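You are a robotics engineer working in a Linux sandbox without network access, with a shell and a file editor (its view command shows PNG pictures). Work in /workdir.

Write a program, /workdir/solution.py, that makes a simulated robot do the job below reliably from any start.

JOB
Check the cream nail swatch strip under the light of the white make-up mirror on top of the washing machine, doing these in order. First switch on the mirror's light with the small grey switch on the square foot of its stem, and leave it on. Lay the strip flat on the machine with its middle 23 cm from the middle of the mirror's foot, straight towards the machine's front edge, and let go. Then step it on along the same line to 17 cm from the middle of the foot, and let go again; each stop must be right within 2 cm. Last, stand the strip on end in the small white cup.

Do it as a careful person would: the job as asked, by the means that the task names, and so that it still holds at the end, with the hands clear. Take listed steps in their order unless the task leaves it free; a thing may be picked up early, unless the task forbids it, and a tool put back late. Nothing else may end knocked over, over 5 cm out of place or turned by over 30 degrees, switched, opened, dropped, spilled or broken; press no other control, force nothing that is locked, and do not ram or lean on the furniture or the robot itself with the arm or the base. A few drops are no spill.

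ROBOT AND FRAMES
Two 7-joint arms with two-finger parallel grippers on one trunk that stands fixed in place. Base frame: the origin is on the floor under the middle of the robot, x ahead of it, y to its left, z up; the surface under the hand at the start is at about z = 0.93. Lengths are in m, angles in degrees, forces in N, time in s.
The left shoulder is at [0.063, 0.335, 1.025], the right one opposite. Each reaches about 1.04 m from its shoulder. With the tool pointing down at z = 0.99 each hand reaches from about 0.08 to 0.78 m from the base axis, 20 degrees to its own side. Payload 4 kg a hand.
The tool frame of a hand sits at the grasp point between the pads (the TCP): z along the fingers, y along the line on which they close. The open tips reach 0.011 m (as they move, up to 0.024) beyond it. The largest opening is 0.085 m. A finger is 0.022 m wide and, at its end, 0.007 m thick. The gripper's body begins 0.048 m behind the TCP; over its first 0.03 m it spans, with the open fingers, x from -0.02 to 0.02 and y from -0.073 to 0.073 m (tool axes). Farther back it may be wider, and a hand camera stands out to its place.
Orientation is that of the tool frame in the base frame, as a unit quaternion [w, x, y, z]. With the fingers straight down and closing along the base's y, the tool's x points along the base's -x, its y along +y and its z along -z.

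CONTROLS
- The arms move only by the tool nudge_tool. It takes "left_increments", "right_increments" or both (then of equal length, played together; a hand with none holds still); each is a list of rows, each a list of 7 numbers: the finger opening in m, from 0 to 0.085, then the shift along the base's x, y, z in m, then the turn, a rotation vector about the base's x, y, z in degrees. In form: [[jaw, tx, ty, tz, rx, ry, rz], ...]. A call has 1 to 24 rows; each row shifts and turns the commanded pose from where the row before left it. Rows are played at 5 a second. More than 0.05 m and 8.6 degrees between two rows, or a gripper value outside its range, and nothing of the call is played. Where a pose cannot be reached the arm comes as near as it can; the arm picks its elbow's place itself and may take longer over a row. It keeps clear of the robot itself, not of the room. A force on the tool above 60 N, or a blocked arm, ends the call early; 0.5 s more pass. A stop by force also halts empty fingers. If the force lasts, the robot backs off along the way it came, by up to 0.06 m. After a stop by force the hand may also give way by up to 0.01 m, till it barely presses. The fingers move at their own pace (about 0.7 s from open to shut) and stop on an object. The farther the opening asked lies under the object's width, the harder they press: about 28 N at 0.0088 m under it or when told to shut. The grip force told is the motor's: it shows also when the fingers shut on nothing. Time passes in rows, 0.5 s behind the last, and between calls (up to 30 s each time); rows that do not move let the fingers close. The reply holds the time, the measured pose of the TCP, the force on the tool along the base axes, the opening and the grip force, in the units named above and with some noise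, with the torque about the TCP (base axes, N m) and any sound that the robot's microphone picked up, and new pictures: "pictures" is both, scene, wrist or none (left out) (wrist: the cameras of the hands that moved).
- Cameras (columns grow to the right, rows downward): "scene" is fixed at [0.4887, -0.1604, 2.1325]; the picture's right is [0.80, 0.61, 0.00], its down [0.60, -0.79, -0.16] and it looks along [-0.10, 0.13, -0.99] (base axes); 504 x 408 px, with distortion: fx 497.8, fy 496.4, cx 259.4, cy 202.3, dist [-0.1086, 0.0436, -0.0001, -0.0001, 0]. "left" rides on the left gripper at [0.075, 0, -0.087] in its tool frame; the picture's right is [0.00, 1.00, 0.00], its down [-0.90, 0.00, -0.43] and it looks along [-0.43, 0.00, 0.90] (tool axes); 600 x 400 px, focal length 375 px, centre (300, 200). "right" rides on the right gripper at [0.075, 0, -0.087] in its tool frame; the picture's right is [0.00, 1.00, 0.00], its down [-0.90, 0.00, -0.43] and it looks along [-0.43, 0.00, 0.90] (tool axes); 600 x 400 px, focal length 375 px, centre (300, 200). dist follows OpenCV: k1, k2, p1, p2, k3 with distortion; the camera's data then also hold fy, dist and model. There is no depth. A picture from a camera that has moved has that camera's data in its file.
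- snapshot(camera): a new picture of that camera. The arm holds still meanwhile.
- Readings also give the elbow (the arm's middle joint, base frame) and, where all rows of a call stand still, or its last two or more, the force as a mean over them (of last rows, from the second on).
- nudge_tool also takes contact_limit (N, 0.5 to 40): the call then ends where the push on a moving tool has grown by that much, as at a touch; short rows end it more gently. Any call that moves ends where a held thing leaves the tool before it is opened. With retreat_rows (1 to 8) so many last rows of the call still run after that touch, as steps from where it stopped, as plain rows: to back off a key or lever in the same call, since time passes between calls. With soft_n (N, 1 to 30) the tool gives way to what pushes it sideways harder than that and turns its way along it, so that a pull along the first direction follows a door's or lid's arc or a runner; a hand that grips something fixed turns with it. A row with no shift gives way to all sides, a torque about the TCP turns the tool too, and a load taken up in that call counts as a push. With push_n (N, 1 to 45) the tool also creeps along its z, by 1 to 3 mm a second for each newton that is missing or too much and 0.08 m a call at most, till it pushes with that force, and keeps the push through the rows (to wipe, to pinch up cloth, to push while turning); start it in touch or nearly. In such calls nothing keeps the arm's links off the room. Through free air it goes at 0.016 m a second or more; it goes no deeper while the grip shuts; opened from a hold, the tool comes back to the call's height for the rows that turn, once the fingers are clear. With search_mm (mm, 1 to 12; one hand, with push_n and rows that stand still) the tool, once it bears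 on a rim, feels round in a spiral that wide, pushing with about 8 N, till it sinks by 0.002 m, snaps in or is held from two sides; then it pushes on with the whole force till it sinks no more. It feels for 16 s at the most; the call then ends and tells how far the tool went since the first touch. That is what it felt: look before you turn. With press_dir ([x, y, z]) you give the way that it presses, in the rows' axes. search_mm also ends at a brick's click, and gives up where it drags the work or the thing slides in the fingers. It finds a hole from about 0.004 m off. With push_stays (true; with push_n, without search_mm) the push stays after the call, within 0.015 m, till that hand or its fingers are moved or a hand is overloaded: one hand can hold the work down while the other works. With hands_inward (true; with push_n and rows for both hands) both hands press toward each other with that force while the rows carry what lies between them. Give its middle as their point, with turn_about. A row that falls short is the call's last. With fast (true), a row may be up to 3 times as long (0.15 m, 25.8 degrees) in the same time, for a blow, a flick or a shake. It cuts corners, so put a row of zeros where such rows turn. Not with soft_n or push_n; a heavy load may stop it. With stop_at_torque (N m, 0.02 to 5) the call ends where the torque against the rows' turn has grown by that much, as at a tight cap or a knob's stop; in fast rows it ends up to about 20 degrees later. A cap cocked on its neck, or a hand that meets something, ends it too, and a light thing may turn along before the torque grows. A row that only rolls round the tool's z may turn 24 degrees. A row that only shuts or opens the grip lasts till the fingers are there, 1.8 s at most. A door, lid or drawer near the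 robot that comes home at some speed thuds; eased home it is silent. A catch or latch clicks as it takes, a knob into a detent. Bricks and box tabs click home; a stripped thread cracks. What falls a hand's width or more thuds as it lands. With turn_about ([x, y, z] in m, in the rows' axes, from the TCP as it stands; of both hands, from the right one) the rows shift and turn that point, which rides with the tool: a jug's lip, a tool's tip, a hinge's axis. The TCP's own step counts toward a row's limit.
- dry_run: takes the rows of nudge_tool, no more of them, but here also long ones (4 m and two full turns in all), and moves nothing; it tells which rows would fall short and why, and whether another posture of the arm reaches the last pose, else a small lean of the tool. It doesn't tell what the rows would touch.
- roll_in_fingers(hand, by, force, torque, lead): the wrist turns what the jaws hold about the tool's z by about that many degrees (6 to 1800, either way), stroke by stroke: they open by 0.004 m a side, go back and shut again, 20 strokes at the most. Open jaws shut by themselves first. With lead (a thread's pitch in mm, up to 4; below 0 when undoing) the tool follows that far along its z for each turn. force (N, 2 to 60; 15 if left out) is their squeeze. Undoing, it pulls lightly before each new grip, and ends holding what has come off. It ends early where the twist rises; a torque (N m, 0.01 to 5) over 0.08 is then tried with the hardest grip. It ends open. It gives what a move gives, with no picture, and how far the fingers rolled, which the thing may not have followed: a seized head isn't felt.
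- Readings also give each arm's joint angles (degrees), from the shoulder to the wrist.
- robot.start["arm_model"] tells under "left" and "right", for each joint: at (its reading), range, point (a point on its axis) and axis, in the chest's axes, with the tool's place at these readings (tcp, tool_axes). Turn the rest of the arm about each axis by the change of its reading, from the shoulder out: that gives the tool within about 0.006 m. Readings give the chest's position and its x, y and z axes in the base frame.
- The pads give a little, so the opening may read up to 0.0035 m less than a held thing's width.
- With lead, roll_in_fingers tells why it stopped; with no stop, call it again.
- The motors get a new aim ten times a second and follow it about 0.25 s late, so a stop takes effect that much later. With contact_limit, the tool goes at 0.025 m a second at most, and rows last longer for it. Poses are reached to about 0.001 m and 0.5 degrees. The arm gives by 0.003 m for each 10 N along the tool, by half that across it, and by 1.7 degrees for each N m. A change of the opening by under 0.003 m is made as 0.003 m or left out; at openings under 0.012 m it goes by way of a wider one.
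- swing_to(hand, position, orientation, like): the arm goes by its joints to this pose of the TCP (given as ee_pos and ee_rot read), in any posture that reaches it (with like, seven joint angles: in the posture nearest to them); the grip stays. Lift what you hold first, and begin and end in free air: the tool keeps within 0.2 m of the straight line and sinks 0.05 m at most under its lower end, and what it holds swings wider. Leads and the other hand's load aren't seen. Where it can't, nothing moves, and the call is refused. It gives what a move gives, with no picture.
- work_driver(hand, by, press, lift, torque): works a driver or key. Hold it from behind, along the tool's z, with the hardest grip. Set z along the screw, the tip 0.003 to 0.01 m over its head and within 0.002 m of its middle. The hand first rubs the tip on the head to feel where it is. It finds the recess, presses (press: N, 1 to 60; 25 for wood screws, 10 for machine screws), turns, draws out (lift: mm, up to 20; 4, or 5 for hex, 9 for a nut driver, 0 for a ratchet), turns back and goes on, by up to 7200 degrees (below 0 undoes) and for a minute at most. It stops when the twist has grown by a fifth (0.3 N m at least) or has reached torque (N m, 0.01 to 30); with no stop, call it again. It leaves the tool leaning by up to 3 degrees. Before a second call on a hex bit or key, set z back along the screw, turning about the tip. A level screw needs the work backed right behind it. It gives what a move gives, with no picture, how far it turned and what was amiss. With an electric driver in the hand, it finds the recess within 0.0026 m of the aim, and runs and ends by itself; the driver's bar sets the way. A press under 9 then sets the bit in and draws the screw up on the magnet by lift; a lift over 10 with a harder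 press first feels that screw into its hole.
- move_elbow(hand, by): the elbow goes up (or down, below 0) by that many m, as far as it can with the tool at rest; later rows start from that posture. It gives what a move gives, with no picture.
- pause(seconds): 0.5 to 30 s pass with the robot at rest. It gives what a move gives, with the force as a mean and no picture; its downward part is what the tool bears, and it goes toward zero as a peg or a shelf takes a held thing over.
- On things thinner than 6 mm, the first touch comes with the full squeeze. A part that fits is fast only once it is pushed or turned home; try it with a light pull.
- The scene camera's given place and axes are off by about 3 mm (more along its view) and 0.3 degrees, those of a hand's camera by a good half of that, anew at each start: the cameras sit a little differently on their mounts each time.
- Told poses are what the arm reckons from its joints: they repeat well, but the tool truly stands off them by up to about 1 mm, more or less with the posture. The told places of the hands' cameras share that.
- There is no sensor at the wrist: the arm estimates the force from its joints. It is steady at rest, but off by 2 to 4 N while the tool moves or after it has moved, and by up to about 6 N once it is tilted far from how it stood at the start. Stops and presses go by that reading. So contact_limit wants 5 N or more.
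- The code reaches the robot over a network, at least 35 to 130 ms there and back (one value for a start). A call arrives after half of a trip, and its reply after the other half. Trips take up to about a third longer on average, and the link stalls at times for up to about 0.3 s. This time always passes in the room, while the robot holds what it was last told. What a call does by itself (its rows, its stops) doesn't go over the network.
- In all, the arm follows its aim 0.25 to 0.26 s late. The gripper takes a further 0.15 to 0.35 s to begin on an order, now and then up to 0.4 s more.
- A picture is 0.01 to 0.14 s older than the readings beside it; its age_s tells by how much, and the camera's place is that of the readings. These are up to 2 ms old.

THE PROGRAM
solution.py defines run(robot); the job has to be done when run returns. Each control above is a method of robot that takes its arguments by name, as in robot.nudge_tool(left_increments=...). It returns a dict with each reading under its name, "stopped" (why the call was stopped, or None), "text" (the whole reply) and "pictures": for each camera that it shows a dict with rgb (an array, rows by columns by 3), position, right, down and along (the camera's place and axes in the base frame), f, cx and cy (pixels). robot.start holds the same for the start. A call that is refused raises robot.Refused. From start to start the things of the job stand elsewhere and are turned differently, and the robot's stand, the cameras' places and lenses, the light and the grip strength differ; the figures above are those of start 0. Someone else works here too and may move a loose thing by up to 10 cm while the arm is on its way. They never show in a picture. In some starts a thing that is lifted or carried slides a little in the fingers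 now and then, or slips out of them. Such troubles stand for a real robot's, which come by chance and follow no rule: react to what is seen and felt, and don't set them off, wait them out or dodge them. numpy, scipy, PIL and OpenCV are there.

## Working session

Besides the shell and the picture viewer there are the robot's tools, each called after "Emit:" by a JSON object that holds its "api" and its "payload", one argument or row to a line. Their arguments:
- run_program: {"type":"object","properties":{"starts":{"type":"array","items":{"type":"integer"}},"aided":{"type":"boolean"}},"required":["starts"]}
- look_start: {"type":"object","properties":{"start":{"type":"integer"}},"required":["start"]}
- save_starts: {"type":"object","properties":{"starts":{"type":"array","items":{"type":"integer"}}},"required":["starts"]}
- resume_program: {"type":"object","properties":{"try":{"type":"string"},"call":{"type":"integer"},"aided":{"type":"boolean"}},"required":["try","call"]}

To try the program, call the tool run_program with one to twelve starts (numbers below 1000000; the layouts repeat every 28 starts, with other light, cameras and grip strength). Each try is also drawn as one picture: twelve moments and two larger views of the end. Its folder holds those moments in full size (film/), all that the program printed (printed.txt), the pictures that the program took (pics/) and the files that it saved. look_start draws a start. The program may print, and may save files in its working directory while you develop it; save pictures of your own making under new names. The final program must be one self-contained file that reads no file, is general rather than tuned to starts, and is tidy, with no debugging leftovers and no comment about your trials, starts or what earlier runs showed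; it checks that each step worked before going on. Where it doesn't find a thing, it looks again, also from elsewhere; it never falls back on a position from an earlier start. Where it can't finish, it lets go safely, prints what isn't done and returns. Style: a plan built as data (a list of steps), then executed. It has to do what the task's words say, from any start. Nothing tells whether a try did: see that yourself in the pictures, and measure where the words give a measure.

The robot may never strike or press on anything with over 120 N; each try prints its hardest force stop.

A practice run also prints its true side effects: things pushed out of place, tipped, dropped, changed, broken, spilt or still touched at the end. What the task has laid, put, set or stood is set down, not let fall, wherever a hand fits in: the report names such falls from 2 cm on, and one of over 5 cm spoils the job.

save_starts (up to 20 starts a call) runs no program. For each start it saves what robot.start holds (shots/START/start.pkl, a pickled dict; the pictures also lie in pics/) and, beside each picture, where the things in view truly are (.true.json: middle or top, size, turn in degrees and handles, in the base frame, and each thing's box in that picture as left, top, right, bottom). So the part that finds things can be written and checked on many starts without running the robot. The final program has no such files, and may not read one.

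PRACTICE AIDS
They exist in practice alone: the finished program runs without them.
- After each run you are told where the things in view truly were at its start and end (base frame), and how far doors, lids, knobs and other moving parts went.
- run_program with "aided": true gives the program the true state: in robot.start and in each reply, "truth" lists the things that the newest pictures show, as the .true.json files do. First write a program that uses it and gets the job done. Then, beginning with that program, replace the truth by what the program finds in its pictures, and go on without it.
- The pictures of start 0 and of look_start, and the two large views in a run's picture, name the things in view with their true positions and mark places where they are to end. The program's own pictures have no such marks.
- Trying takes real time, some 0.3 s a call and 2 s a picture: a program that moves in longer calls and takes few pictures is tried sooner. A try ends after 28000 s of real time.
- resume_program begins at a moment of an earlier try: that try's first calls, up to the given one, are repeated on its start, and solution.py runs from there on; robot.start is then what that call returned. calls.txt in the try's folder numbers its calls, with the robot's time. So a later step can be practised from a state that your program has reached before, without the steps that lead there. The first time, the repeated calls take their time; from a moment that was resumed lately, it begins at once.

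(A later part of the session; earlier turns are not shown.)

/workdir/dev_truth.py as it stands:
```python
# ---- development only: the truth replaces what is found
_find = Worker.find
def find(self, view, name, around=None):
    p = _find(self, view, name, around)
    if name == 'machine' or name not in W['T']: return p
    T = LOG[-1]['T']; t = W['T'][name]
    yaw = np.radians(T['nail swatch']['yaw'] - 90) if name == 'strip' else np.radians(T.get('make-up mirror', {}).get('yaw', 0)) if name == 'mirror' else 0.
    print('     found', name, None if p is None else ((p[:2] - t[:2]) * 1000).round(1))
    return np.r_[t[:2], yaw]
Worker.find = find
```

View /workdir/m1.png

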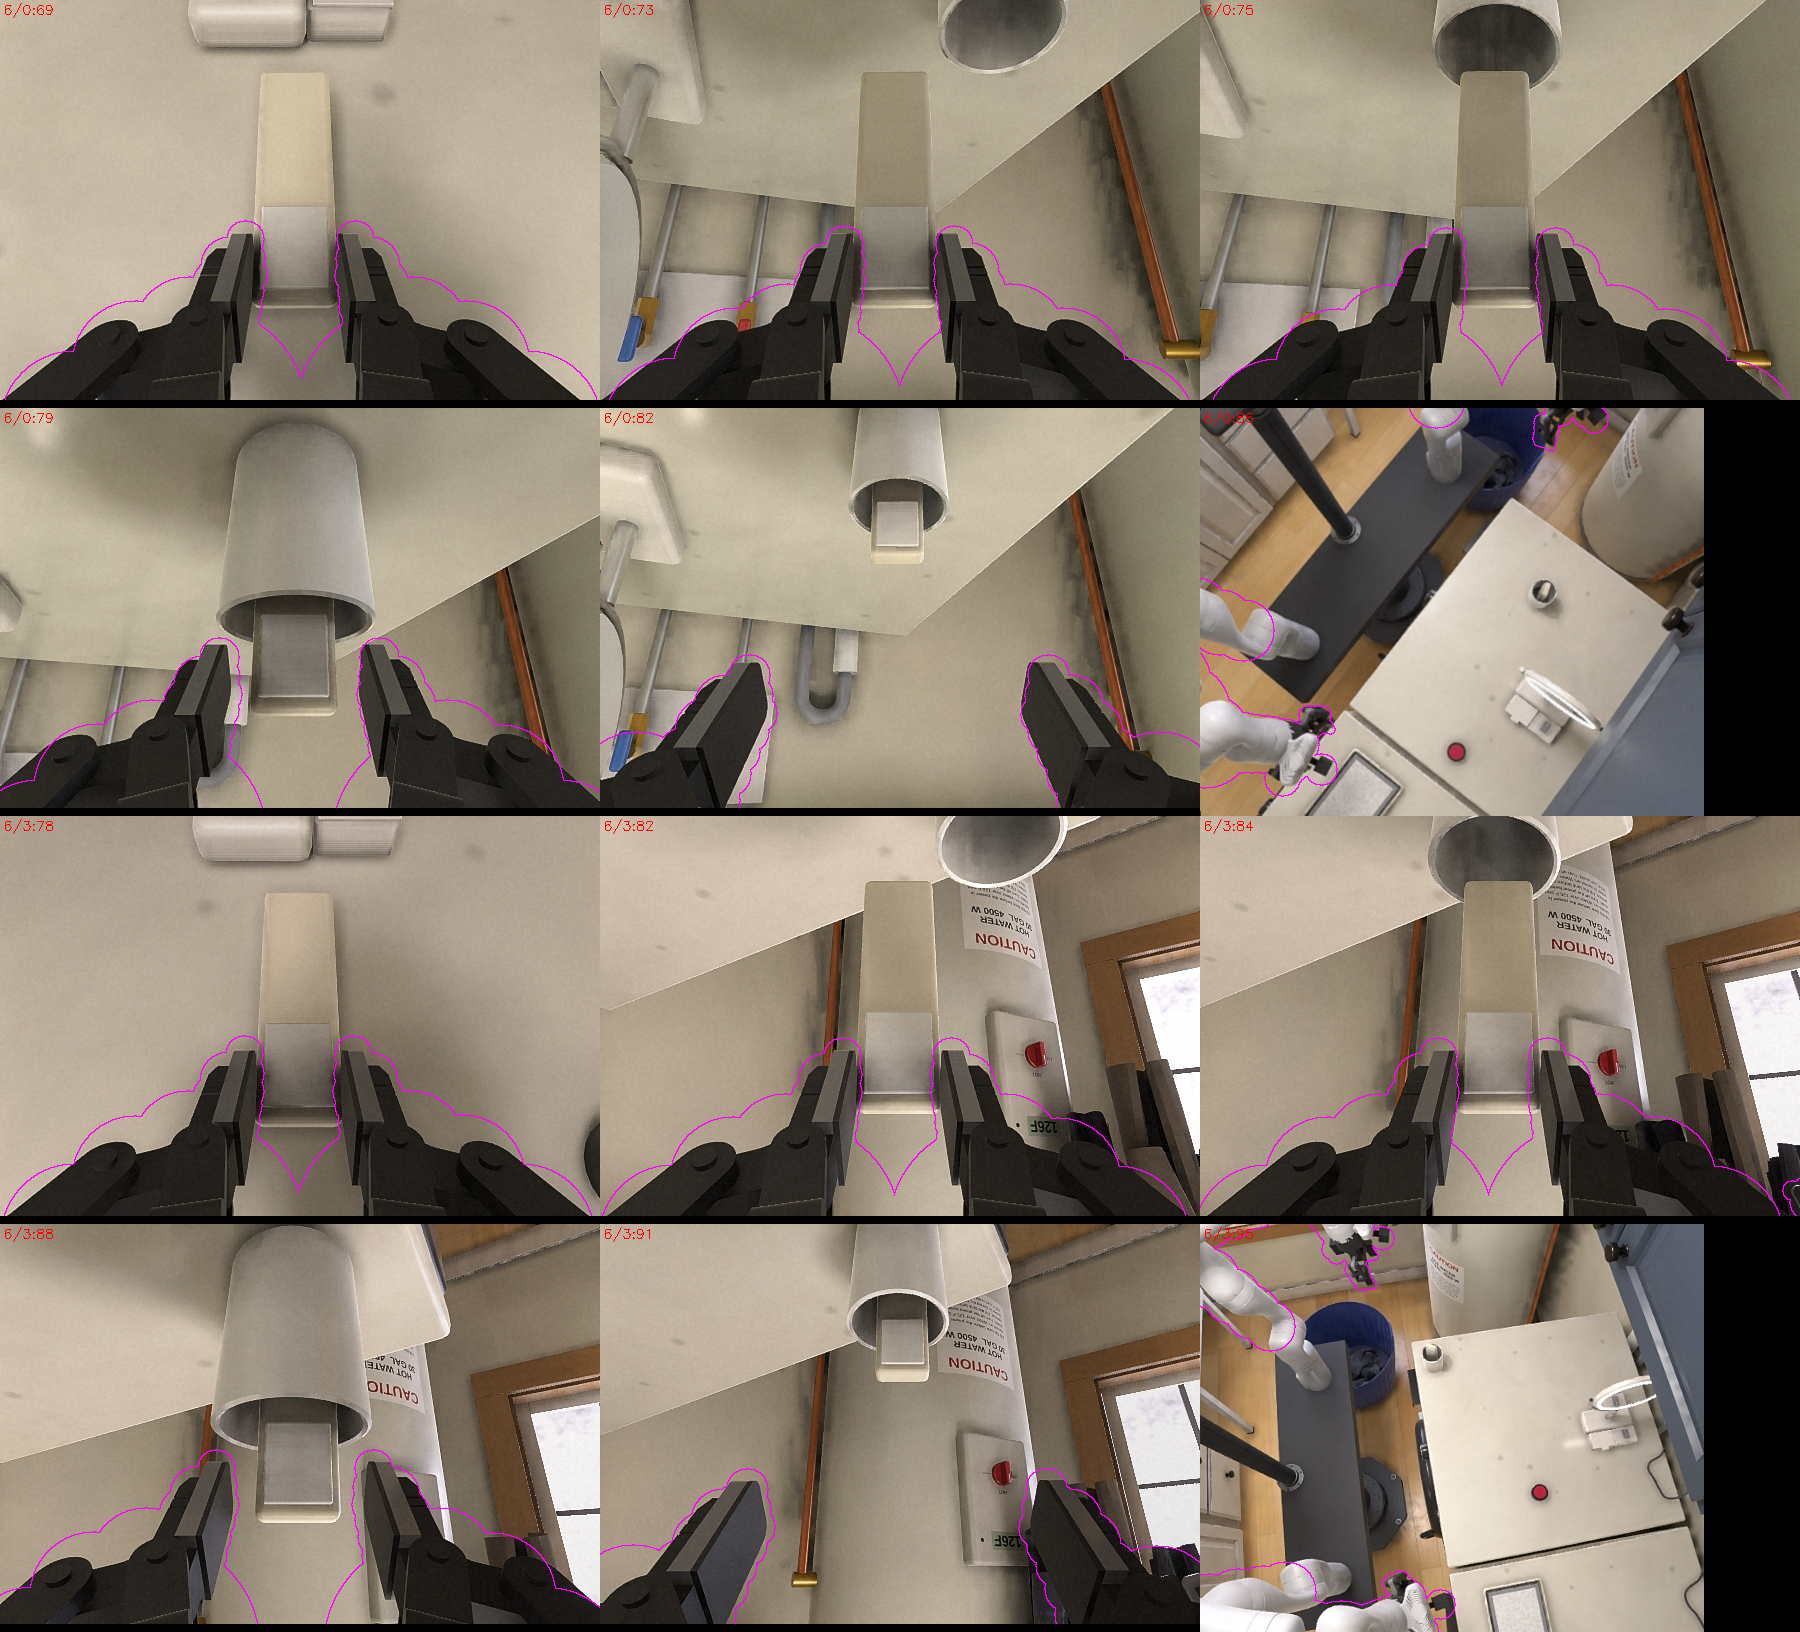

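```bash
cd /workdir && ls && cat mk.sh && cat src/1_base.py src/2_see.py
```

```text
L.py
c1.png
c2.png
crop.py
dev.py
dev_truth.py
e1.py
e2.py
geo.py
kin.py
lib.py
m1.png
m2.png
mk.sh
mont.py
o1.txt
o2.txt
p1.py
p2.py
pics
r_cup.png
r_mirror.png
r_strip.png
runs
shots
solution.py
src
start0
t1.py
t2.py
t3.py
t4.py
t5.py
t6.py
tab.py
tab2.py
#!/bin/sh
cd /workdir; cat src/*.py > lib.py
if [ "$1" = final ]; then cp lib.py solution.py; elif [ "$1" = truth ]; then cat lib.py dev.py dev_truth.py > solution.py; else cat lib.py dev.py > solution.py; fi
python -c "import solution"; wc -l lib.py
"""Check a nail swatch strip under a make-up mirror's light, then stand it in a cup.

The job is the list of steps in PLAN. Things are found by fitting outlines of
their shapes to the pictures, and a move is first tried on a model of the arm
and of what stands around it. Lengths are in m and angles in radians.

A place is (x, y, yaw) on the machine's top. A stance is a tool pose given as
(x, y, z, azimuth, lean, roll): the fingers lean from straight down towards the
azimuth, and with no roll the hand's camera is on that side, too.
"""
import contextlib
import itertools
from collections import namedtuple

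import cv2
import numpy as np
from scipy import fft, ndimage
from scipy.spatial.transform import Rotation

HANDS = ("left", "right")
UP = np.array([0.0, 0.0, 1.0])
TOP = 0.93                                  # height of the machine's top
STRIP = np.array([0.100, 0.030, 0.012])     # length, width, thickness
CUP_HEIGHT, CUP_RADIUS, CUP_FLOOR = 0.075, 0.030, 0.005
# In the mirror's frame: origin under the middle of the foot, y towards the stem.
ROCKER_ON_END = np.array([0.037, -0.018, 0.032])
HEAD_CENTRE = np.array([0.0, 0.030, 0.200])
WIDE, AROUND_STRIP, SHUT = 0.085, 0.046, 0.0    # finger openings
LIFT = 0.03                                 # how high the strip is carried
POSE_SCALE = np.array([1, 1, 1, 0.3, 0.3, 0.3])     # weighs shifts against turns


class Setback(Exception):
    """Something didn't go as planned; the step may be tried again."""


# ---------------------------------------------------------------- geometry

def frame(position=(0, 0, 0), axes=np.eye(3)):
    """Rigid transform(s) as 4 x 4 matrices."""
    position, axes = np.asarray(position, float), np.asarray(axes, float)
    shape = np.broadcast_shapes(position.shape[:-1], axes.shape[:-2])
    pose = np.zeros(shape + (4, 4))
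    pose[..., :3, :3], pose[..., :3, 3], pose[..., 3, 3] = axes, position, 1
    return pose


def columns(*values):
    return np.stack(np.broadcast_arrays(*values), -1).astype(float)


def grid(*axes):
    return np.array(list(itertools.product(*axes)), float)


def turn(order, *angles):
    """Rotation matrices from intrinsic Euler angles."""
    angles = columns(*angles)
    matrices = Rotation.from_euler(order, angles.reshape(-1, len(order))).as_matrix()
    return matrices.reshape(angles.shape[:-1] + (3, 3))


def standing(place):
    """The frame(s) of place(s) on the machine's top."""
    x, y, yaw = np.moveaxis(np.asarray(place, float), -1, 0)
    return frame(columns(x, y, TOP), turn("Z", yaw))


def tool_pose(stance):
    azimuth, lean, roll = np.moveaxis(stance[..., 3:], -1, 0)
    return frame(stance[..., :3], turn("ZYZ", azimuth, np.pi - lean, np.pi + roll))


def stance_near(pose, stance):
    """Of the stances that give a pose, the one nearest to a given stance."""
    fingers = pose[:3, 2]
    azimuth = stance[3] + wrapped(np.arctan2(fingers[1], fingers[0]) - stance[3], np.pi)
    lean = np.arctan2(fingers[:2] @ heading(azimuth), -fingers[2])
    rest = turn("ZY", azimuth, np.pi - lean).T @ pose[:3, :3]
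    roll = stance[5] + wrapped(np.arctan2(-rest[1, 0], -rest[0, 0]) - stance[5])
    return np.r_[pose[:3, 3], azimuth, lean, roll]


def carried(pose, points):
    """Points (m, 3) given in a frame or in n frames, in the base frame."""
    return points @ np.swapaxes(pose[..., :3, :3], -1, -2) + pose[..., None, :3, 3]


def difference(start, goal):
    """Shifts and rotation vectors (n, 6) that lead from n poses to n others."""
    spin = goal[:, :3, :3] @ np.swapaxes(start[:, :3, :3], 1, 2)
    return np.c_[goal[:, :3, 3] - start[:, :3, 3], Rotation.from_matrix(spin).as_rotvec()]


def heading(yaw):
    return columns(np.cos(yaw), np.sin(yaw))


def wrapped(angle, period=2 * np.pi):
    return (angle + period / 2) % period - period / 2


def apart(a, b):
    return float(np.hypot(a[0] - b[0], a[1] - b[1]))


# -------------------------------------------------------------- perception

class View:
    """A picture as log brightness, yellowness and redness, with its camera."""

    def __init__(self, picture, offset=0.0):
        self.camera = picture
        self.eye = np.asarray(picture["position"], float) + offset
        self.axes = np.array([picture[k] for k in ("right", "down", "along")], float)
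        rgb = cv2.GaussianBlur(np.asarray(picture["rgb"], np.float32), (0, 0), 0.7)
        red, green, blue = np.moveaxis(np.log(rgb + 6), -1, 0)
        self.light = (red + green + blue) / 3
        self.yellow = (red + green) / 2 - blue
        self.red = red - green
        self.clear = np.ones(self.light.shape, np.float32)

    def project(self, points):
        camera = self.camera
        x, y, depth = np.moveaxis((points - self.eye) @ self.axes.T, -1, 0)
        ahead = np.maximum(depth, 1e-3)
        x, y = x / ahead, y / ahead
        if "dist" in camera:
            k1, k2, p1, p2, k3 = camera["dist"]
            r = np.minimum(x * x + y * y, 1.0)
            gain = 1 + r * (k1 + r * (k2 + r * k3))
            x, y = (x * gain + 2 * p1 * x * y + p2 * (r + 2 * x * x),
                    y * gain + 2 * p2 * x * y + p1 * (r + 2 * y * y))
        return (camera["cx"] + camera["f"] * x - 0.5,
                camera["cy"] + camera.get("fy", camera["f"]) * y - 0.5, depth)

    def sample(self, points, *layers):
        """The layers' values at the points, then whether the points can be seen."""
        u, v = (np.float32(np.clip(a, -9, 9999)).reshape(-1, a.shape[-1])
                for a in self.project(points)[:2])
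        values = [cv2.remap(layer, u, v, cv2.INTER_LINEAR, borderMode=cv2.BORDER_REPLICATE)
                  for layer in layers]
        values.append(cv2.remap(self.clear, u, v, cv2.INTER_LINEAR) > 0.99)
        return [a.reshape(points.shape[:-1]) for a in values]

    def colour(self, pose, points):
        """Median light, yellowness and redness at a frame's points in sight, or NaN."""
        *layers, seen = self.sample(carried(pose, points), self.light, self.yellow, self.red)
        if seen.sum() < 5:
            return np.full(3, np.nan)
        return np.array([np.median(layer[seen]) for layer in layers])

    def hide_spheres(self, centres, radii):
        for u, v, depth, radius in zip(*self.project(centres), radii):
            if depth > radius + 0.01 and abs(u) + abs(v) < 3000:
                size = self.camera["f"] * radius / depth
                cv2.circle(self.clear, (round(u), round(v)), int(size + 1), 0, -1)

    def hide_hull(self, points):
        u, v, depth = self.project(points)
        corners = np.clip(np.c_[u, v][depth > 0.01], -5000, 5000)
        if len(corners) > 2:
            cv2.fillConvexPoly(self.clear, cv2.convexHull(np.int32(corners)), 0)


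def outline(corners, height, weight=1.0, closed=True, near_side=False, spacing=0.004):
    """Points along a level path that has its lighter side on the left.

    A row holds a point, the way to the lighter side, a weight, and whether the
    point only shows when the camera is on its darker side.
    """
    corners = np.array(corners, float)
    rows = []
    for a, b in zip(corners, np.roll(corners, -1, 0) if closed else corners[1:]):
        length = np.linalg.norm(b - a)
        count = max(1, round(length / spacing))
        along = (b - a) / length
        rows += [[*(a + (b - a) * (k + 0.5) / count), height, -along[1], along[0], 0,
                  weight * length / count, near_side] for k in range(count)]
    return np.array(rows)


def rectangle(x0, x1, y0, y1):
    return [(x0, y0), (x1, y0), (x1, y1), (x0, y1)]


def circle(radius, count=32):
    return radius * heading(np.arange(count) * 2 * np.pi / count)


def ring(radius, height):
    return columns(*circle(radius).T, height)


def patch(x0, x1, y0, y1, height):
    return grid(np.linspace(x0, x1, 7), np.linspace(y0, y1, 5), [height])


def box_edges(length, width, height):
    corners = rectangle(-length / 2, length / 2, -width / 2, width / 2)
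    return np.vstack([outline(corners, height), outline(corners, 0.0, 0.5, near_side=True)])


def looks_cream(view, pose, height=STRIP[2], width=STRIP[1]):
    """A good part of the face is yellower than the top beside it."""
    sides = [view.colour(pose, patch(-0.04, 0.04, s * 0.034, s * 0.042, 0)) for s in (-1, 1)]
    face = [view.colour(pose, patch(x, x + 0.025, -width / 4, width / 4, height))
            for x in (-0.04, -0.0125, 0.015)]
    sides, face = (np.array([v for v in values if np.isfinite(v[0])]) for values in (sides, face))
    if not len(sides) or not len(face):
        return False
    light, yellow, red = face[np.argmax(face[:, 1])] - sides[np.argmax(sides[:, 0])]
    return light > -0.2 and 0.012 < yellow < 0.15 and red < 0.08


def looks_like_mirror(view, pose):
    """The rocker is a grey spot on the white foot."""
    rocker = view.colour(pose, patch(0.033, 0.041, -0.038, -0.022, 0.029))
    lid = view.colour(pose, patch(-0.05, -0.01, -0.045, -0.02, 0.027))
    return not (rocker[0] - lid[0] > -0.15 or rocker[0] - lid[0] < -1.6 or lid[1] > 0.3)


def looks_like_cup(view, pose):
    """A grey inside within a light rim."""
    inside, rim = (view.colour(pose, ring(radius, CUP_HEIGHT)) for radius in (0.016, 0.029))
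    return 0.08 < rim[0] - inside[0] < 1.6 and rim[0] > 4.3 and inside[2] < 0.15


def looks_red(view, pose):
    return view.colour(pose, ring(0.008, 0.018))[2] > 0.4


def looks_white(view, pose):
    return view.colour(pose, patch(0.03, 0.3, -0.28, 0.28, 0))[1] < 0.35


# edges: outline rows; yaws: the turns to try; cell: how finely to search; least: the
# lowest fits believed, of the whole outline and of its weakest side; test: a colour check.
Shape = namedtuple("Shape", "edges yaws cell least test")

SHAPES = {
    "machine": Shape(outline([(0.4, 0.325), (0, 0.325), (0, -0.325), (0.4, -0.325)], 0.0,
                             closed=False, spacing=0.01),
                     np.radians(np.arange(-30, 31, 1.5)), 0.005, (0.4, 0.1), looks_white),
    "mirror": Shape(np.vstack([
        outline(rectangle(0.030, 0.044, -0.042, -0.016)[::-1], 0.029, 2.5),
        outline([(-0.062, -0.052), (-0.040, -0.052), (-0.040, -0.060), (-0.020, -0.060),
                 (-0.020, -0.052), (0.002, -0.052), (0.002, -0.008), (-0.062, -0.008)], 0.027),
        outline([(0.004, -0.052), (0.065, -0.052), (0.065, -0.009)], 0.020, 0.6, closed=False),
        outline(rectangle(-0.064, 0.064, -0.004, 0.059), 0.021, 0.5),
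    ]), np.radians(np.arange(-180, 180, 5)), 0.002, (0.3, 0.1), looks_like_mirror),
    "strip": Shape(box_edges(*STRIP), np.radians(np.arange(-90, 90, 5)), 0.002,
                   (0.35, 0.1), looks_cream),
    "cup": Shape(outline(circle(0.0266)[::-1], CUP_HEIGHT), np.zeros(1), 0.002,
                 (0.6, 0.3), looks_like_cup),
    "pot": Shape(outline(circle(0.022)[::-1], 0.018), np.zeros(1), 0.002, (0.4, 0.0), looks_red),
}

Sighting = namedtuple("Sighting", "place fit weakest seen")


def edge_scores(view, edges, poses, reach):
    """For each pose and outline point: how well it lies on an edge (to 1), its weight,
    and whether it is in sight."""
    points = carried(poses, edges[:, :3])
    across = edges[:, 3:6] @ np.swapaxes(poses[:, :3, :3], 1, 2)
    lighter, seen_lighter = view.sample(points + reach * across, view.light)
    darker, seen_darker = view.sample(points - reach * across, view.light)
    sight = points - view.eye
    facing = (sight * across).sum(-1) > 0.1 * np.linalg.norm(sight, axis=-1)
    weight = edges[:, 6] * (facing | (edges[:, 7] == 0))
    step = lighter - darker
    return (step / (0.06 + np.abs(step)), weight / weight.sum(1, keepdims=True),
            seen_lighter & seen_darker)


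def settle(view, shape, guess):
    """Climb from a guessed place to the one where the outline fits best."""
    guess = np.array(guess, float)
    pixel = np.linalg.norm(standing(guess)[:3, 3] - view.eye) / view.camera["f"]
    spin = shape.cell / np.abs(shape.edges[:, :2]).max() if len(shape.yaws) > 1 else 0
    moves = grid(*[(0, -s, s) if s else (0,) for s in (shape.cell, shape.cell, spin)])
    for scale in (1.0, 0.5, 0.25, 0.1):
        reach = max(1.3 * pixel, shape.cell * scale)
        for _ in range(8):
            trials = guess + scale * moves
            score, weight, seen = edge_scores(view, shape.edges, standing(trials), reach)
            fit = (score * weight * seen).sum(1) / np.maximum((weight * seen).sum(1), 0.6)
            best = np.argmax(fit)
            guess = trials[best]
            if best == 0:
                break
    score, weight, seen = score[best], weight[best], seen[best]
    side = np.rint(np.arctan2(shape.edges[:, 4], shape.edges[:, 3]) * 2 / np.pi) % 4
    sides = [np.average(score[seen], weights=(weight * (side == k))[seen]) for k in range(4)
             if weight[seen & (side == k)].sum() > 0.4 * weight[side == k].sum()]
    return Sighting(guess, fit[best], min(sides, default=0.0), weight[seen].sum())


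def likely_places(view, shape, bounds, count=8):
    """Places within (x0, x1, y0, y1) where the outline correlates best with the picture."""
    edges = shape.edges[shape.edges[:, 7] == 0]
    border = np.hypot(edges[:, 0], edges[:, 1]).max() + 0.01
    xs, ys = (np.arange(low - border, high + border, shape.cell) for low, high in (bounds[:2], bounds[2:]))
    light, seen = view.sample(columns(xs[:, None], ys, TOP + np.median(edges[:, 2])), view.light)
    slope = (ndimage.gaussian_filter(light, 1.1, (1, 0))
             + 1j * ndimage.gaussian_filter(light, 1.1, (0, 1)))
    slope *= ndimage.binary_erosion(seen, iterations=2) / (0.015 + np.abs(slope))
    size = [fft.next_fast_len(n) for n in slope.shape]
    spectrum = fft.fft2(slope.astype(np.complex64), size)
    fits = []
    for spin in np.exp(1j * shape.yaws):
        spots = (edges[:, 0] + 1j * edges[:, 1]) * spin / shape.cell
        kernel = np.zeros(size, np.complex64)
        np.add.at(kernel, (np.rint(spots.real).astype(int), np.rint(spots.imag).astype(int)),
                  (edges[:, 3] + 1j * edges[:, 4]) * spin * edges[:, 6])
        fits.append(fft.ifft2(spectrum * fft.fft2(kernel).conj()).real[:len(xs), :len(ys)])
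    fit, yaw = np.max(fits, 0), shape.yaws[np.argmax(fits, 0)]
    inside = ((xs >= bounds[0]) & (xs <= bounds[1]))[:, None] & (ys >= bounds[2]) & (ys <= bounds[3])
    peaks = np.argwhere((fit == ndimage.maximum_filter(fit, 9)) & inside & (fit > 0))
    peaks = sorted(peaks, key=lambda p: -fit[p[0], p[1]])[:count]
    return [(xs[i], ys[j], yaw[i, j]) for i, j in peaks]


def believable(view, shape, sighting):
    return (sighting.seen > 0.5 and sighting.fit > shape.least[0]
            and sighting.weakest > shape.least[1] and shape.test(view, standing(sighting.place)))


def sightings(view, shape, bounds):
    """The believable sightings of a shape within bounds, the best first."""
    found = [settle(view, shape, place) for place in likely_places(view, shape, bounds)]
    return sorted((s for s in found if believable(view, shape, s)),
                  key=lambda s: -s.fit - s.weakest / 2)


def head_rim(radius, y):
    """A circle round the mirror head's middle, in the mirror's frame."""
    x, z = circle(radius, 48).T
    return HEAD_CENTRE + columns(x, y, z)


# Corners of what hides other things from a camera: the wall cabinet, the head and the foot.
HULLS = {"machine": [grid((0.37, 0.7), np.linspace(-1, 1, 21), (0.52, 0.67))],
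         "mirror": [np.vstack([head_rim(0.097, -0.012), head_rim(0.097, 0.012)]),
                    grid((-0.062, 0.062), (-0.05, 0.058), (0.0, 0.026))]}
```

```bash
cd /workdir && cat src/3_arm.py src/4_plan.py
```

```text
# ---------------------------------------------------------- the arm's model

def tip_reach(opening):
    """How far the finger tips stand beyond the TCP; they swing on links."""
    return np.sqrt(0.0571 ** 2 - (opening / 2 - 0.005) ** 2) - 0.032


def hand_spheres(opening):
    """Spheres (x, y, z, radius) in the tool frame that cover fingers, hand and wrist."""
    tip, half = tip_reach(opening), opening / 2
    knuckle = np.array([0, 0.056 + 0.14 * half, -0.06 - 0.55 * half, 0.013])
    side = [(x, half + 0.0035, tip - back, 0.004)
            for x in (-0.0075, 0, 0.0075) for back in np.linspace(0.0035, 0.035, 5)]
    side += [(x, half + 0.007, tip - back, 0.007)
             for x in (-0.004, 0.004) for back in (0.014, 0.024, 0.034)]
    side += [(x, half + 0.011, tip - 0.046, 0.011) for x in (-0.008, 0.008)]
    side += list(np.linspace((0, half + 0.024, tip - 0.048, 0.013), knuckle, 4))
    side += [(0, half + 0.006, tip - 0.06, 0.02), (0, 0.014, -0.072, 0.024)]
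    side += [(-0.047, 0.01, z, 0.017) for z in (-0.084, -0.108)] + [(0.055, 0.03, -0.158, 0.024)]
    middle = [(0, 0, z, 0.042) for z in np.arange(-0.11, -0.3, -0.03)]
    middle += [(0.08, 0, -0.097, 0.022), (0.056, 0, -0.115, 0.014), (0.06, 0, -0.158, 0.024)]
    return np.vstack([side, np.multiply(side, (1, -1, 1, 1)), middle])


STRIP_SPHERES = grid(np.linspace(-0.045, 0.045, 7), (-0.01, 0.01), [0.006], [0.006])


class Arm:
    """One arm's kinematics. Its methods take n postures (n, 7) at once."""

    def __init__(self, start, hand):
        model = start["arm_model"][hand]
        chest = frame(start["chest position"], np.transpose(start["chest axes"]))
        self.rest = np.radians(model["at"])
        self.limits = np.radians(model["range"])
        self.points = carried(chest, np.array(model["point"]))
        self.axes = np.array(model["axis"]) @ chest[:3, :3].T
        self.axes /= np.linalg.norm(self.axes, axis=1, keepdims=True)
        tool_axes = Rotation.from_matrix(np.transpose(model["tool_axes"])).as_matrix()
        self.tool = chest @ frame(model["tcp"], tool_axes)

    def forward(self, postures):
        """The tool's poses, then a point on and the direction of each joint's axis."""
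        axes, origin, points, directions = np.eye(3), np.zeros((len(postures), 3)), [], []
        for point, axis, angle in zip(self.points, self.axes, (postures - self.rest).T):
            cross, angle = np.cross(np.eye(3), axis), angle[:, None, None]
            points.append(axes @ point + origin)
            axes = axes @ (np.eye(3) + np.sin(angle) * cross + (1 - np.cos(angle)) * (cross @ cross))
            directions.append(axes @ axis)
            origin = points[-1] - axes @ point
        return frame(origin, axes) @ self.tool, np.stack(points, 1), np.stack(directions, 1)

    def follow(self, postures, goals):
        """The postures that reach nearby poses with the least motion, and what they miss by."""
        for _ in range(3):
            tools, points, axes = self.forward(postures)
            miss = POSE_SCALE * difference(tools, goals)
            effect = POSE_SCALE * np.dstack([np.cross(axes, tools[:, None, :3, 3] - points), axes])
            damped = np.swapaxes(effect, 1, 2) @ effect + 1e-4 * np.eye(6)
            postures = postures + (effect @ np.linalg.solve(damped, miss[..., None]))[..., 0]
        return postures, np.linalg.norm(miss, axis=1)

    def spheres(self, postures, opening, held=None):
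        """Centres (n, m, 3) and radii (m) of spheres on the arm and on a strip held so."""
        tools, points, _ = self.forward(postures)
        hand = hand_spheres(opening)
        centres = [carried(tools, hand[:, :3])]
        centres += [np.linspace(points[:, a], points[:, a + 2], 7, axis=1)[:, 1:] for a in (1, 3)]
        radii = [hand[:, 3], np.full(12, 0.06)]
        if held is not None:
            centres.append(carried(tools @ held, STRIP_SPHERES[:, :3]))
            radii.append(STRIP_SPHERES[:, 3])
        return np.concatenate(centres, 1), np.concatenate(radii)


# ---------------------------------------------------------------- planning

# A box in a thing's frame whose upright edges may be rounded, and the gaps to it
# that a move needs and that it would like.
Solid = namedtuple("Solid", "pose half rounding need wish")


def block(x0, x1, y0, y1, z0, z1, need, wish):
    low, high = np.array([x0, y0, z0]), np.array([x1, y1, z1])
    return Solid(frame((low + high) / 2), (high - low) / 2, 0.0, need, wish)


def drum(pose, radius, half_height, need, wish):
    return Solid(pose, np.array([radius, radius, half_height]), radius, need, wish)


# The machine's frame has its origin at the middle of the top's front edge, x to the back.
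SOLIDS = {
    "machine": [block(-0.04, 0.7, -1.0, 0.33, -1.0, -0.002, 0.0, 0.001),
                block(0.33, 0.7, -1.0, 1.0, 0.52, 1.2, 0.015, 0.05),      # wall cabinet
                block(0.64, 0.8, -1.0, 1.0, 0.0, 0.6, 0.0, 0.03),         # wall
                block(-1.0, 0.7, 0.68, 1.0, -1.0, 1.2, 0.01, 0.06)],      # heater and side wall
    "mirror": [block(-0.065, 0.065, -0.053, 0.061, 0.0, 0.027, 0.001, 0.006),
               block(-0.040, -0.020, -0.061, -0.05, 0.0, 0.027, 0.001, 0.006),
               drum(frame((0, 0.03, 0.07)), 0.008, 0.05, 0.005, 0.02),
               drum(frame(HEAD_CENTRE, turn("X", np.pi / 2)), 0.107, 0.012, 0.008, 0.04)],
    "cup": [drum(frame(UP * CUP_HEIGHT / 2), CUP_RADIUS, CUP_HEIGHT / 2, 0.005, 0.03)],
    "pot": [drum(frame(UP * 0.009), 0.022, 0.009, 0.002, 0.015)],
}
POLE = drum(frame((-0.03, 0, 1.3)), 0.05, 0.5, 0.03, 0.08)

# A stretch of a route: where it ends, the fingers' opening, the frame of a held strip
# in the tool's, whether it may bend, and the thing that it is meant to enter.
Leg = namedtuple("Leg", "goal opening held bends enters", defaults=(None, False, None))
BENDS = np.array([(0, 0, 0), (0, 0, 0.05), (0, 0, 0.12), (-0.1, 0, 0.05), (-0.2, 0, 0.05),
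                  (0, 0.12, 0.03), (0, -0.12, 0.03)])


def gaps(solid, centres, radii):
    """The gap between a solid and the nearest of each row of spheres."""
    local = (centres - np.float32(solid.pose[:3, 3])) @ np.float32(solid.pose[:3, :3])
    beyond = np.abs(local) - np.float32(solid.half - [solid.rounding, solid.rounding, 0])
    x, y, z = np.moveaxis(np.maximum(beyond, 0), -1, 0)
    side = np.maximum(np.sqrt(x * x + y * y) - np.float32(solid.rounding), 0)
    return (np.sqrt(side * side + z * z) - np.float32(radii)).min(-1)


def crowding(gap, need, wish):
    """A cost that is 0 from the gap wished for on, and endless under the one needed."""
    return np.where(gap < need, np.inf, np.maximum((wish - gap) / (wish - need), 0) ** 2)


def path(start, goal, bend, shift, spin):
    """Stances from start to goal in steps of that size at most, bulging by bend."""
    change = np.abs(goal - start)
    count = max(np.max(np.linalg.norm(change[..., :3], axis=-1)
                       + 4 * np.linalg.norm(bend, axis=-1)) / shift,
                np.max(np.hypot(change[..., 3] + change[..., 5], change[..., 4])) / spin)
    share = np.linspace(0, 1, int(count) + 2).reshape((-1,) + (1,) * np.ndim(goal))
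    stances = start + share * (goal - start)
    stances[..., :3] += 4 * share * (1 - share) * bend
    return stances


def try_leg(arm, solids, postures, starts, leg):
    """For n ways to go a leg: the costs, the postures at the end and the best bends."""
    bends = BENDS if leg.bends else BENDS[:1]
    ways = np.repeat(np.arange(len(postures)), len(bends))
    bends = np.tile(bends, (len(postures), 1))
    held = None if leg.held is None else leg.held[ways]
    solids = [solid for name, solid in solids if name != leg.enters]
    posture, cost = postures[ways], 2 * np.linalg.norm(bends, axis=1)
    spaces, slacks = [], []
    for pose in tool_pose(path(starts[ways], leg.goal[ways], bends, 0.05, 0.2)):
        previous, (posture, miss) = posture, arm.follow(posture, pose)
        stride = np.abs(posture - previous).max(1)
        cost += np.where(miss < 0.003, 0.1 * stride + 5 * np.maximum(stride - 0.25, 0), np.inf)
        centres, radii = arm.spheres(posture, leg.opening, held)
        centres = np.float32(centres)
        spaces.append([gaps(solid, centres, radii) for solid in solids])
        slacks.append(np.minimum(posture - arm.limits[:, 0], arm.limits[:, 1] - posture).min(1))
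    # A leg that begins in a tight spot may leave it.
    for solid, gap in zip(solids, np.moveaxis(spaces, 1, 0)):
        cost += crowding(gap[1:].min(0), np.minimum(solid.need, gap[0] - 0.001), solid.wish)
    cost += crowding(np.min(slacks[1:], 0), np.minimum(0.06, slacks[0] - 0.01), 0.4)
    best = np.arange(0, len(ways), len(ways) // len(postures))
    best = best + cost.reshape(len(postures), -1).argmin(1)
    return cost[best], posture[best], bends[best]


def try_route(arm, solids, posture, stance, legs, costs):
    """Add to the costs of n options what their legs cost from this posture and stance."""
    costs = costs.copy()
    postures, stances = np.tile(posture, (len(costs), 1)), np.tile(stance, (len(costs), 1))
    for leg in legs:
        live = np.flatnonzero(np.isfinite(costs))
        if not len(live):
            break
        # Options that have been alike so far are tried once.
        _, unlike, copies = np.unique(np.c_[postures, leg.goal][live].round(5), axis=0,
                                      return_index=True, return_inverse=True)
        tried = live[unlike]
        part = leg._replace(goal=leg.goal[tried], held=None if leg.held is None else leg.held[tried])
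        cost, ends, _ = try_leg(arm, solids, postures[tried], stances[tried], part)
        costs[live] += cost[copies.ravel()]
        postures[live], stances = ends[copies.ravel()], leg.goal
    return costs


def tips_at(point, azimuth, lean, opening):
    """The stance(s) with the lowest edge of the finger tips at a point."""
    stance = columns(*np.moveaxis(point, -1, 0), azimuth, lean, 0)
    edge = columns(-0.011 * np.sign(lean), 0, tip_reach(opening))
    stance[..., :3] -= (tool_pose(stance)[..., :3, :3] @ edge[..., None])[..., 0]
    return stance


def moved(stance, up=0.0, back=0.0, aside=0.0):
    """The stance(s) raised, drawn back along the fingers and shifted along their closing line."""
    axes = tool_pose(stance)[..., :3, :3]
    stance = stance.copy()
    stance[..., :3] += up * UP + (axes @ columns(0, aside, -back)[..., None])[..., 0]
    return stance


def hover(stance):
    """From where the hand's camera sees the place of a stance well."""
    return moved(stance, up=0.04, back=0.075)


def pinch(place, azimuth, lean, along):
    """The stances that pinch a strip lying at a place, that far from its middle,
    and the strip's frame in the tool's."""
    azimuth = azimuth + wrapped(place[2], np.pi)
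    spot = place[:2] + along[:, None] * heading(azimuth)
    stance = tips_at(columns(*spot.T, TOP + 0.0015), azimuth, lean, STRIP[1])
    return stance, np.linalg.inv(tool_pose(stance)) @ standing(columns(*place[:2], azimuth))


def upright_in(cup, held, azimuth, roll):
    """The stances at which a held strip stands on the cup's floor."""
    lean = np.pi / 2 - np.arctan2(held[..., 2, 0], held[..., 0, 0])
    stance = columns(cup[0], cup[1], TOP + CUP_FLOOR, azimuth, lean, roll)
    lower_end = carried(tool_pose(stance) @ held, STRIP[None] * [0.5, 0, 0.5])[:, 0]
    stance[:, :3] += stance[:, :3] - lower_end
    return stance


# A route turns the known places and n options into legs. Its first leg ends where
# the hand's camera sees the thing to be worked on.

def press_route(places, options):
    azimuth, lean = options.T
    spot = carried(standing(places["mirror"]), ROCKER_ON_END[None])[0]
    touch = tips_at(spot, azimuth, lean, SHUT)
    return [Leg(hover(touch), WIDE, bends=True), Leg(moved(touch, 0.008), SHUT), Leg(touch, SHUT)]


def pick_route(places, options):
    take, held = pinch(places["strip"], *options.T[:3])
    return [Leg(hover(take), WIDE, bends=True), Leg(moved(take, LIFT), AROUND_STRIP),
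            Leg(take, AROUND_STRIP), Leg(moved(take, LIFT), STRIP[1], held)]


def lay_route(places, options):
    _, lean, along, azimuth = options.T
    put, held = pinch(places["stop"], azimuth, lean, along)
    return pick_route(places, options) + [
        Leg(moved(put, LIFT), STRIP[1], held, bends=True), Leg(put, AROUND_STRIP),
        Leg(moved(put, LIFT), AROUND_STRIP), Leg(hover(put), WIDE)]


def insert_route(places, options, held):
    azimuth, roll, aside = options.T[-3:]
    held = np.broadcast_to(held, (len(options), 4, 4))
    put = upright_in(places["cup"], held, azimuth, roll)
    over = moved(put, CUP_HEIGHT + 0.008)
    return [Leg(moved(over, 0.015, 0.0, aside), STRIP[1], held, bends=True),
            Leg(over, STRIP[1], enters="cup"), Leg(put, AROUND_STRIP, enters="cup"),
            Leg(hover(put), WIDE, enters="cup")]


def cup_route(places, options):
    pick = pick_route(places, options)
    return pick + insert_route(places, options, pick[-1].held)


def options_of(*choices):
    """All combinations of (value, cost) choices, as rows of values and their summed costs."""
    values = grid(*[[value for value, _ in choice] for choice in choices])
    return values, grid(*[[cost for _, cost in choice] for choice in choices]).sum(1)


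def angles(degrees, best=0.0, cost=0.0):
    """Choices of an angle that cost so much for each degree off the best one."""
    return [(np.radians(value), cost * abs(value - best)) for value in degrees]


HALF_TURNS = angles((0, -180, 180), 0, 0.001)
INSERT_CHOICES = (angles(range(-120, 121, 20)), angles((-180, 180)), [(-0.05, 0), (0.05, 0)])
PRESS_OPTIONS = options_of(angles(range(-150, 151, 15), 45, 0.002),
                           angles((20, 30, 40, 50, 60), 35, 0.005))
LAY_OPTIONS = options_of(HALF_TURNS, angles((-15, 0, 15, 30), 15, 0.003),
                         [(0, 0), (-0.02, 0.2), (0.02, 0.2)], HALF_TURNS)
CUP_OPTIONS = options_of(HALF_TURNS, angles((30, 40, 48), 48, 0.04), [(-0.039, 0)], *INSERT_CHOICES)
INSERT_OPTIONS = options_of(*INSERT_CHOICES)
```

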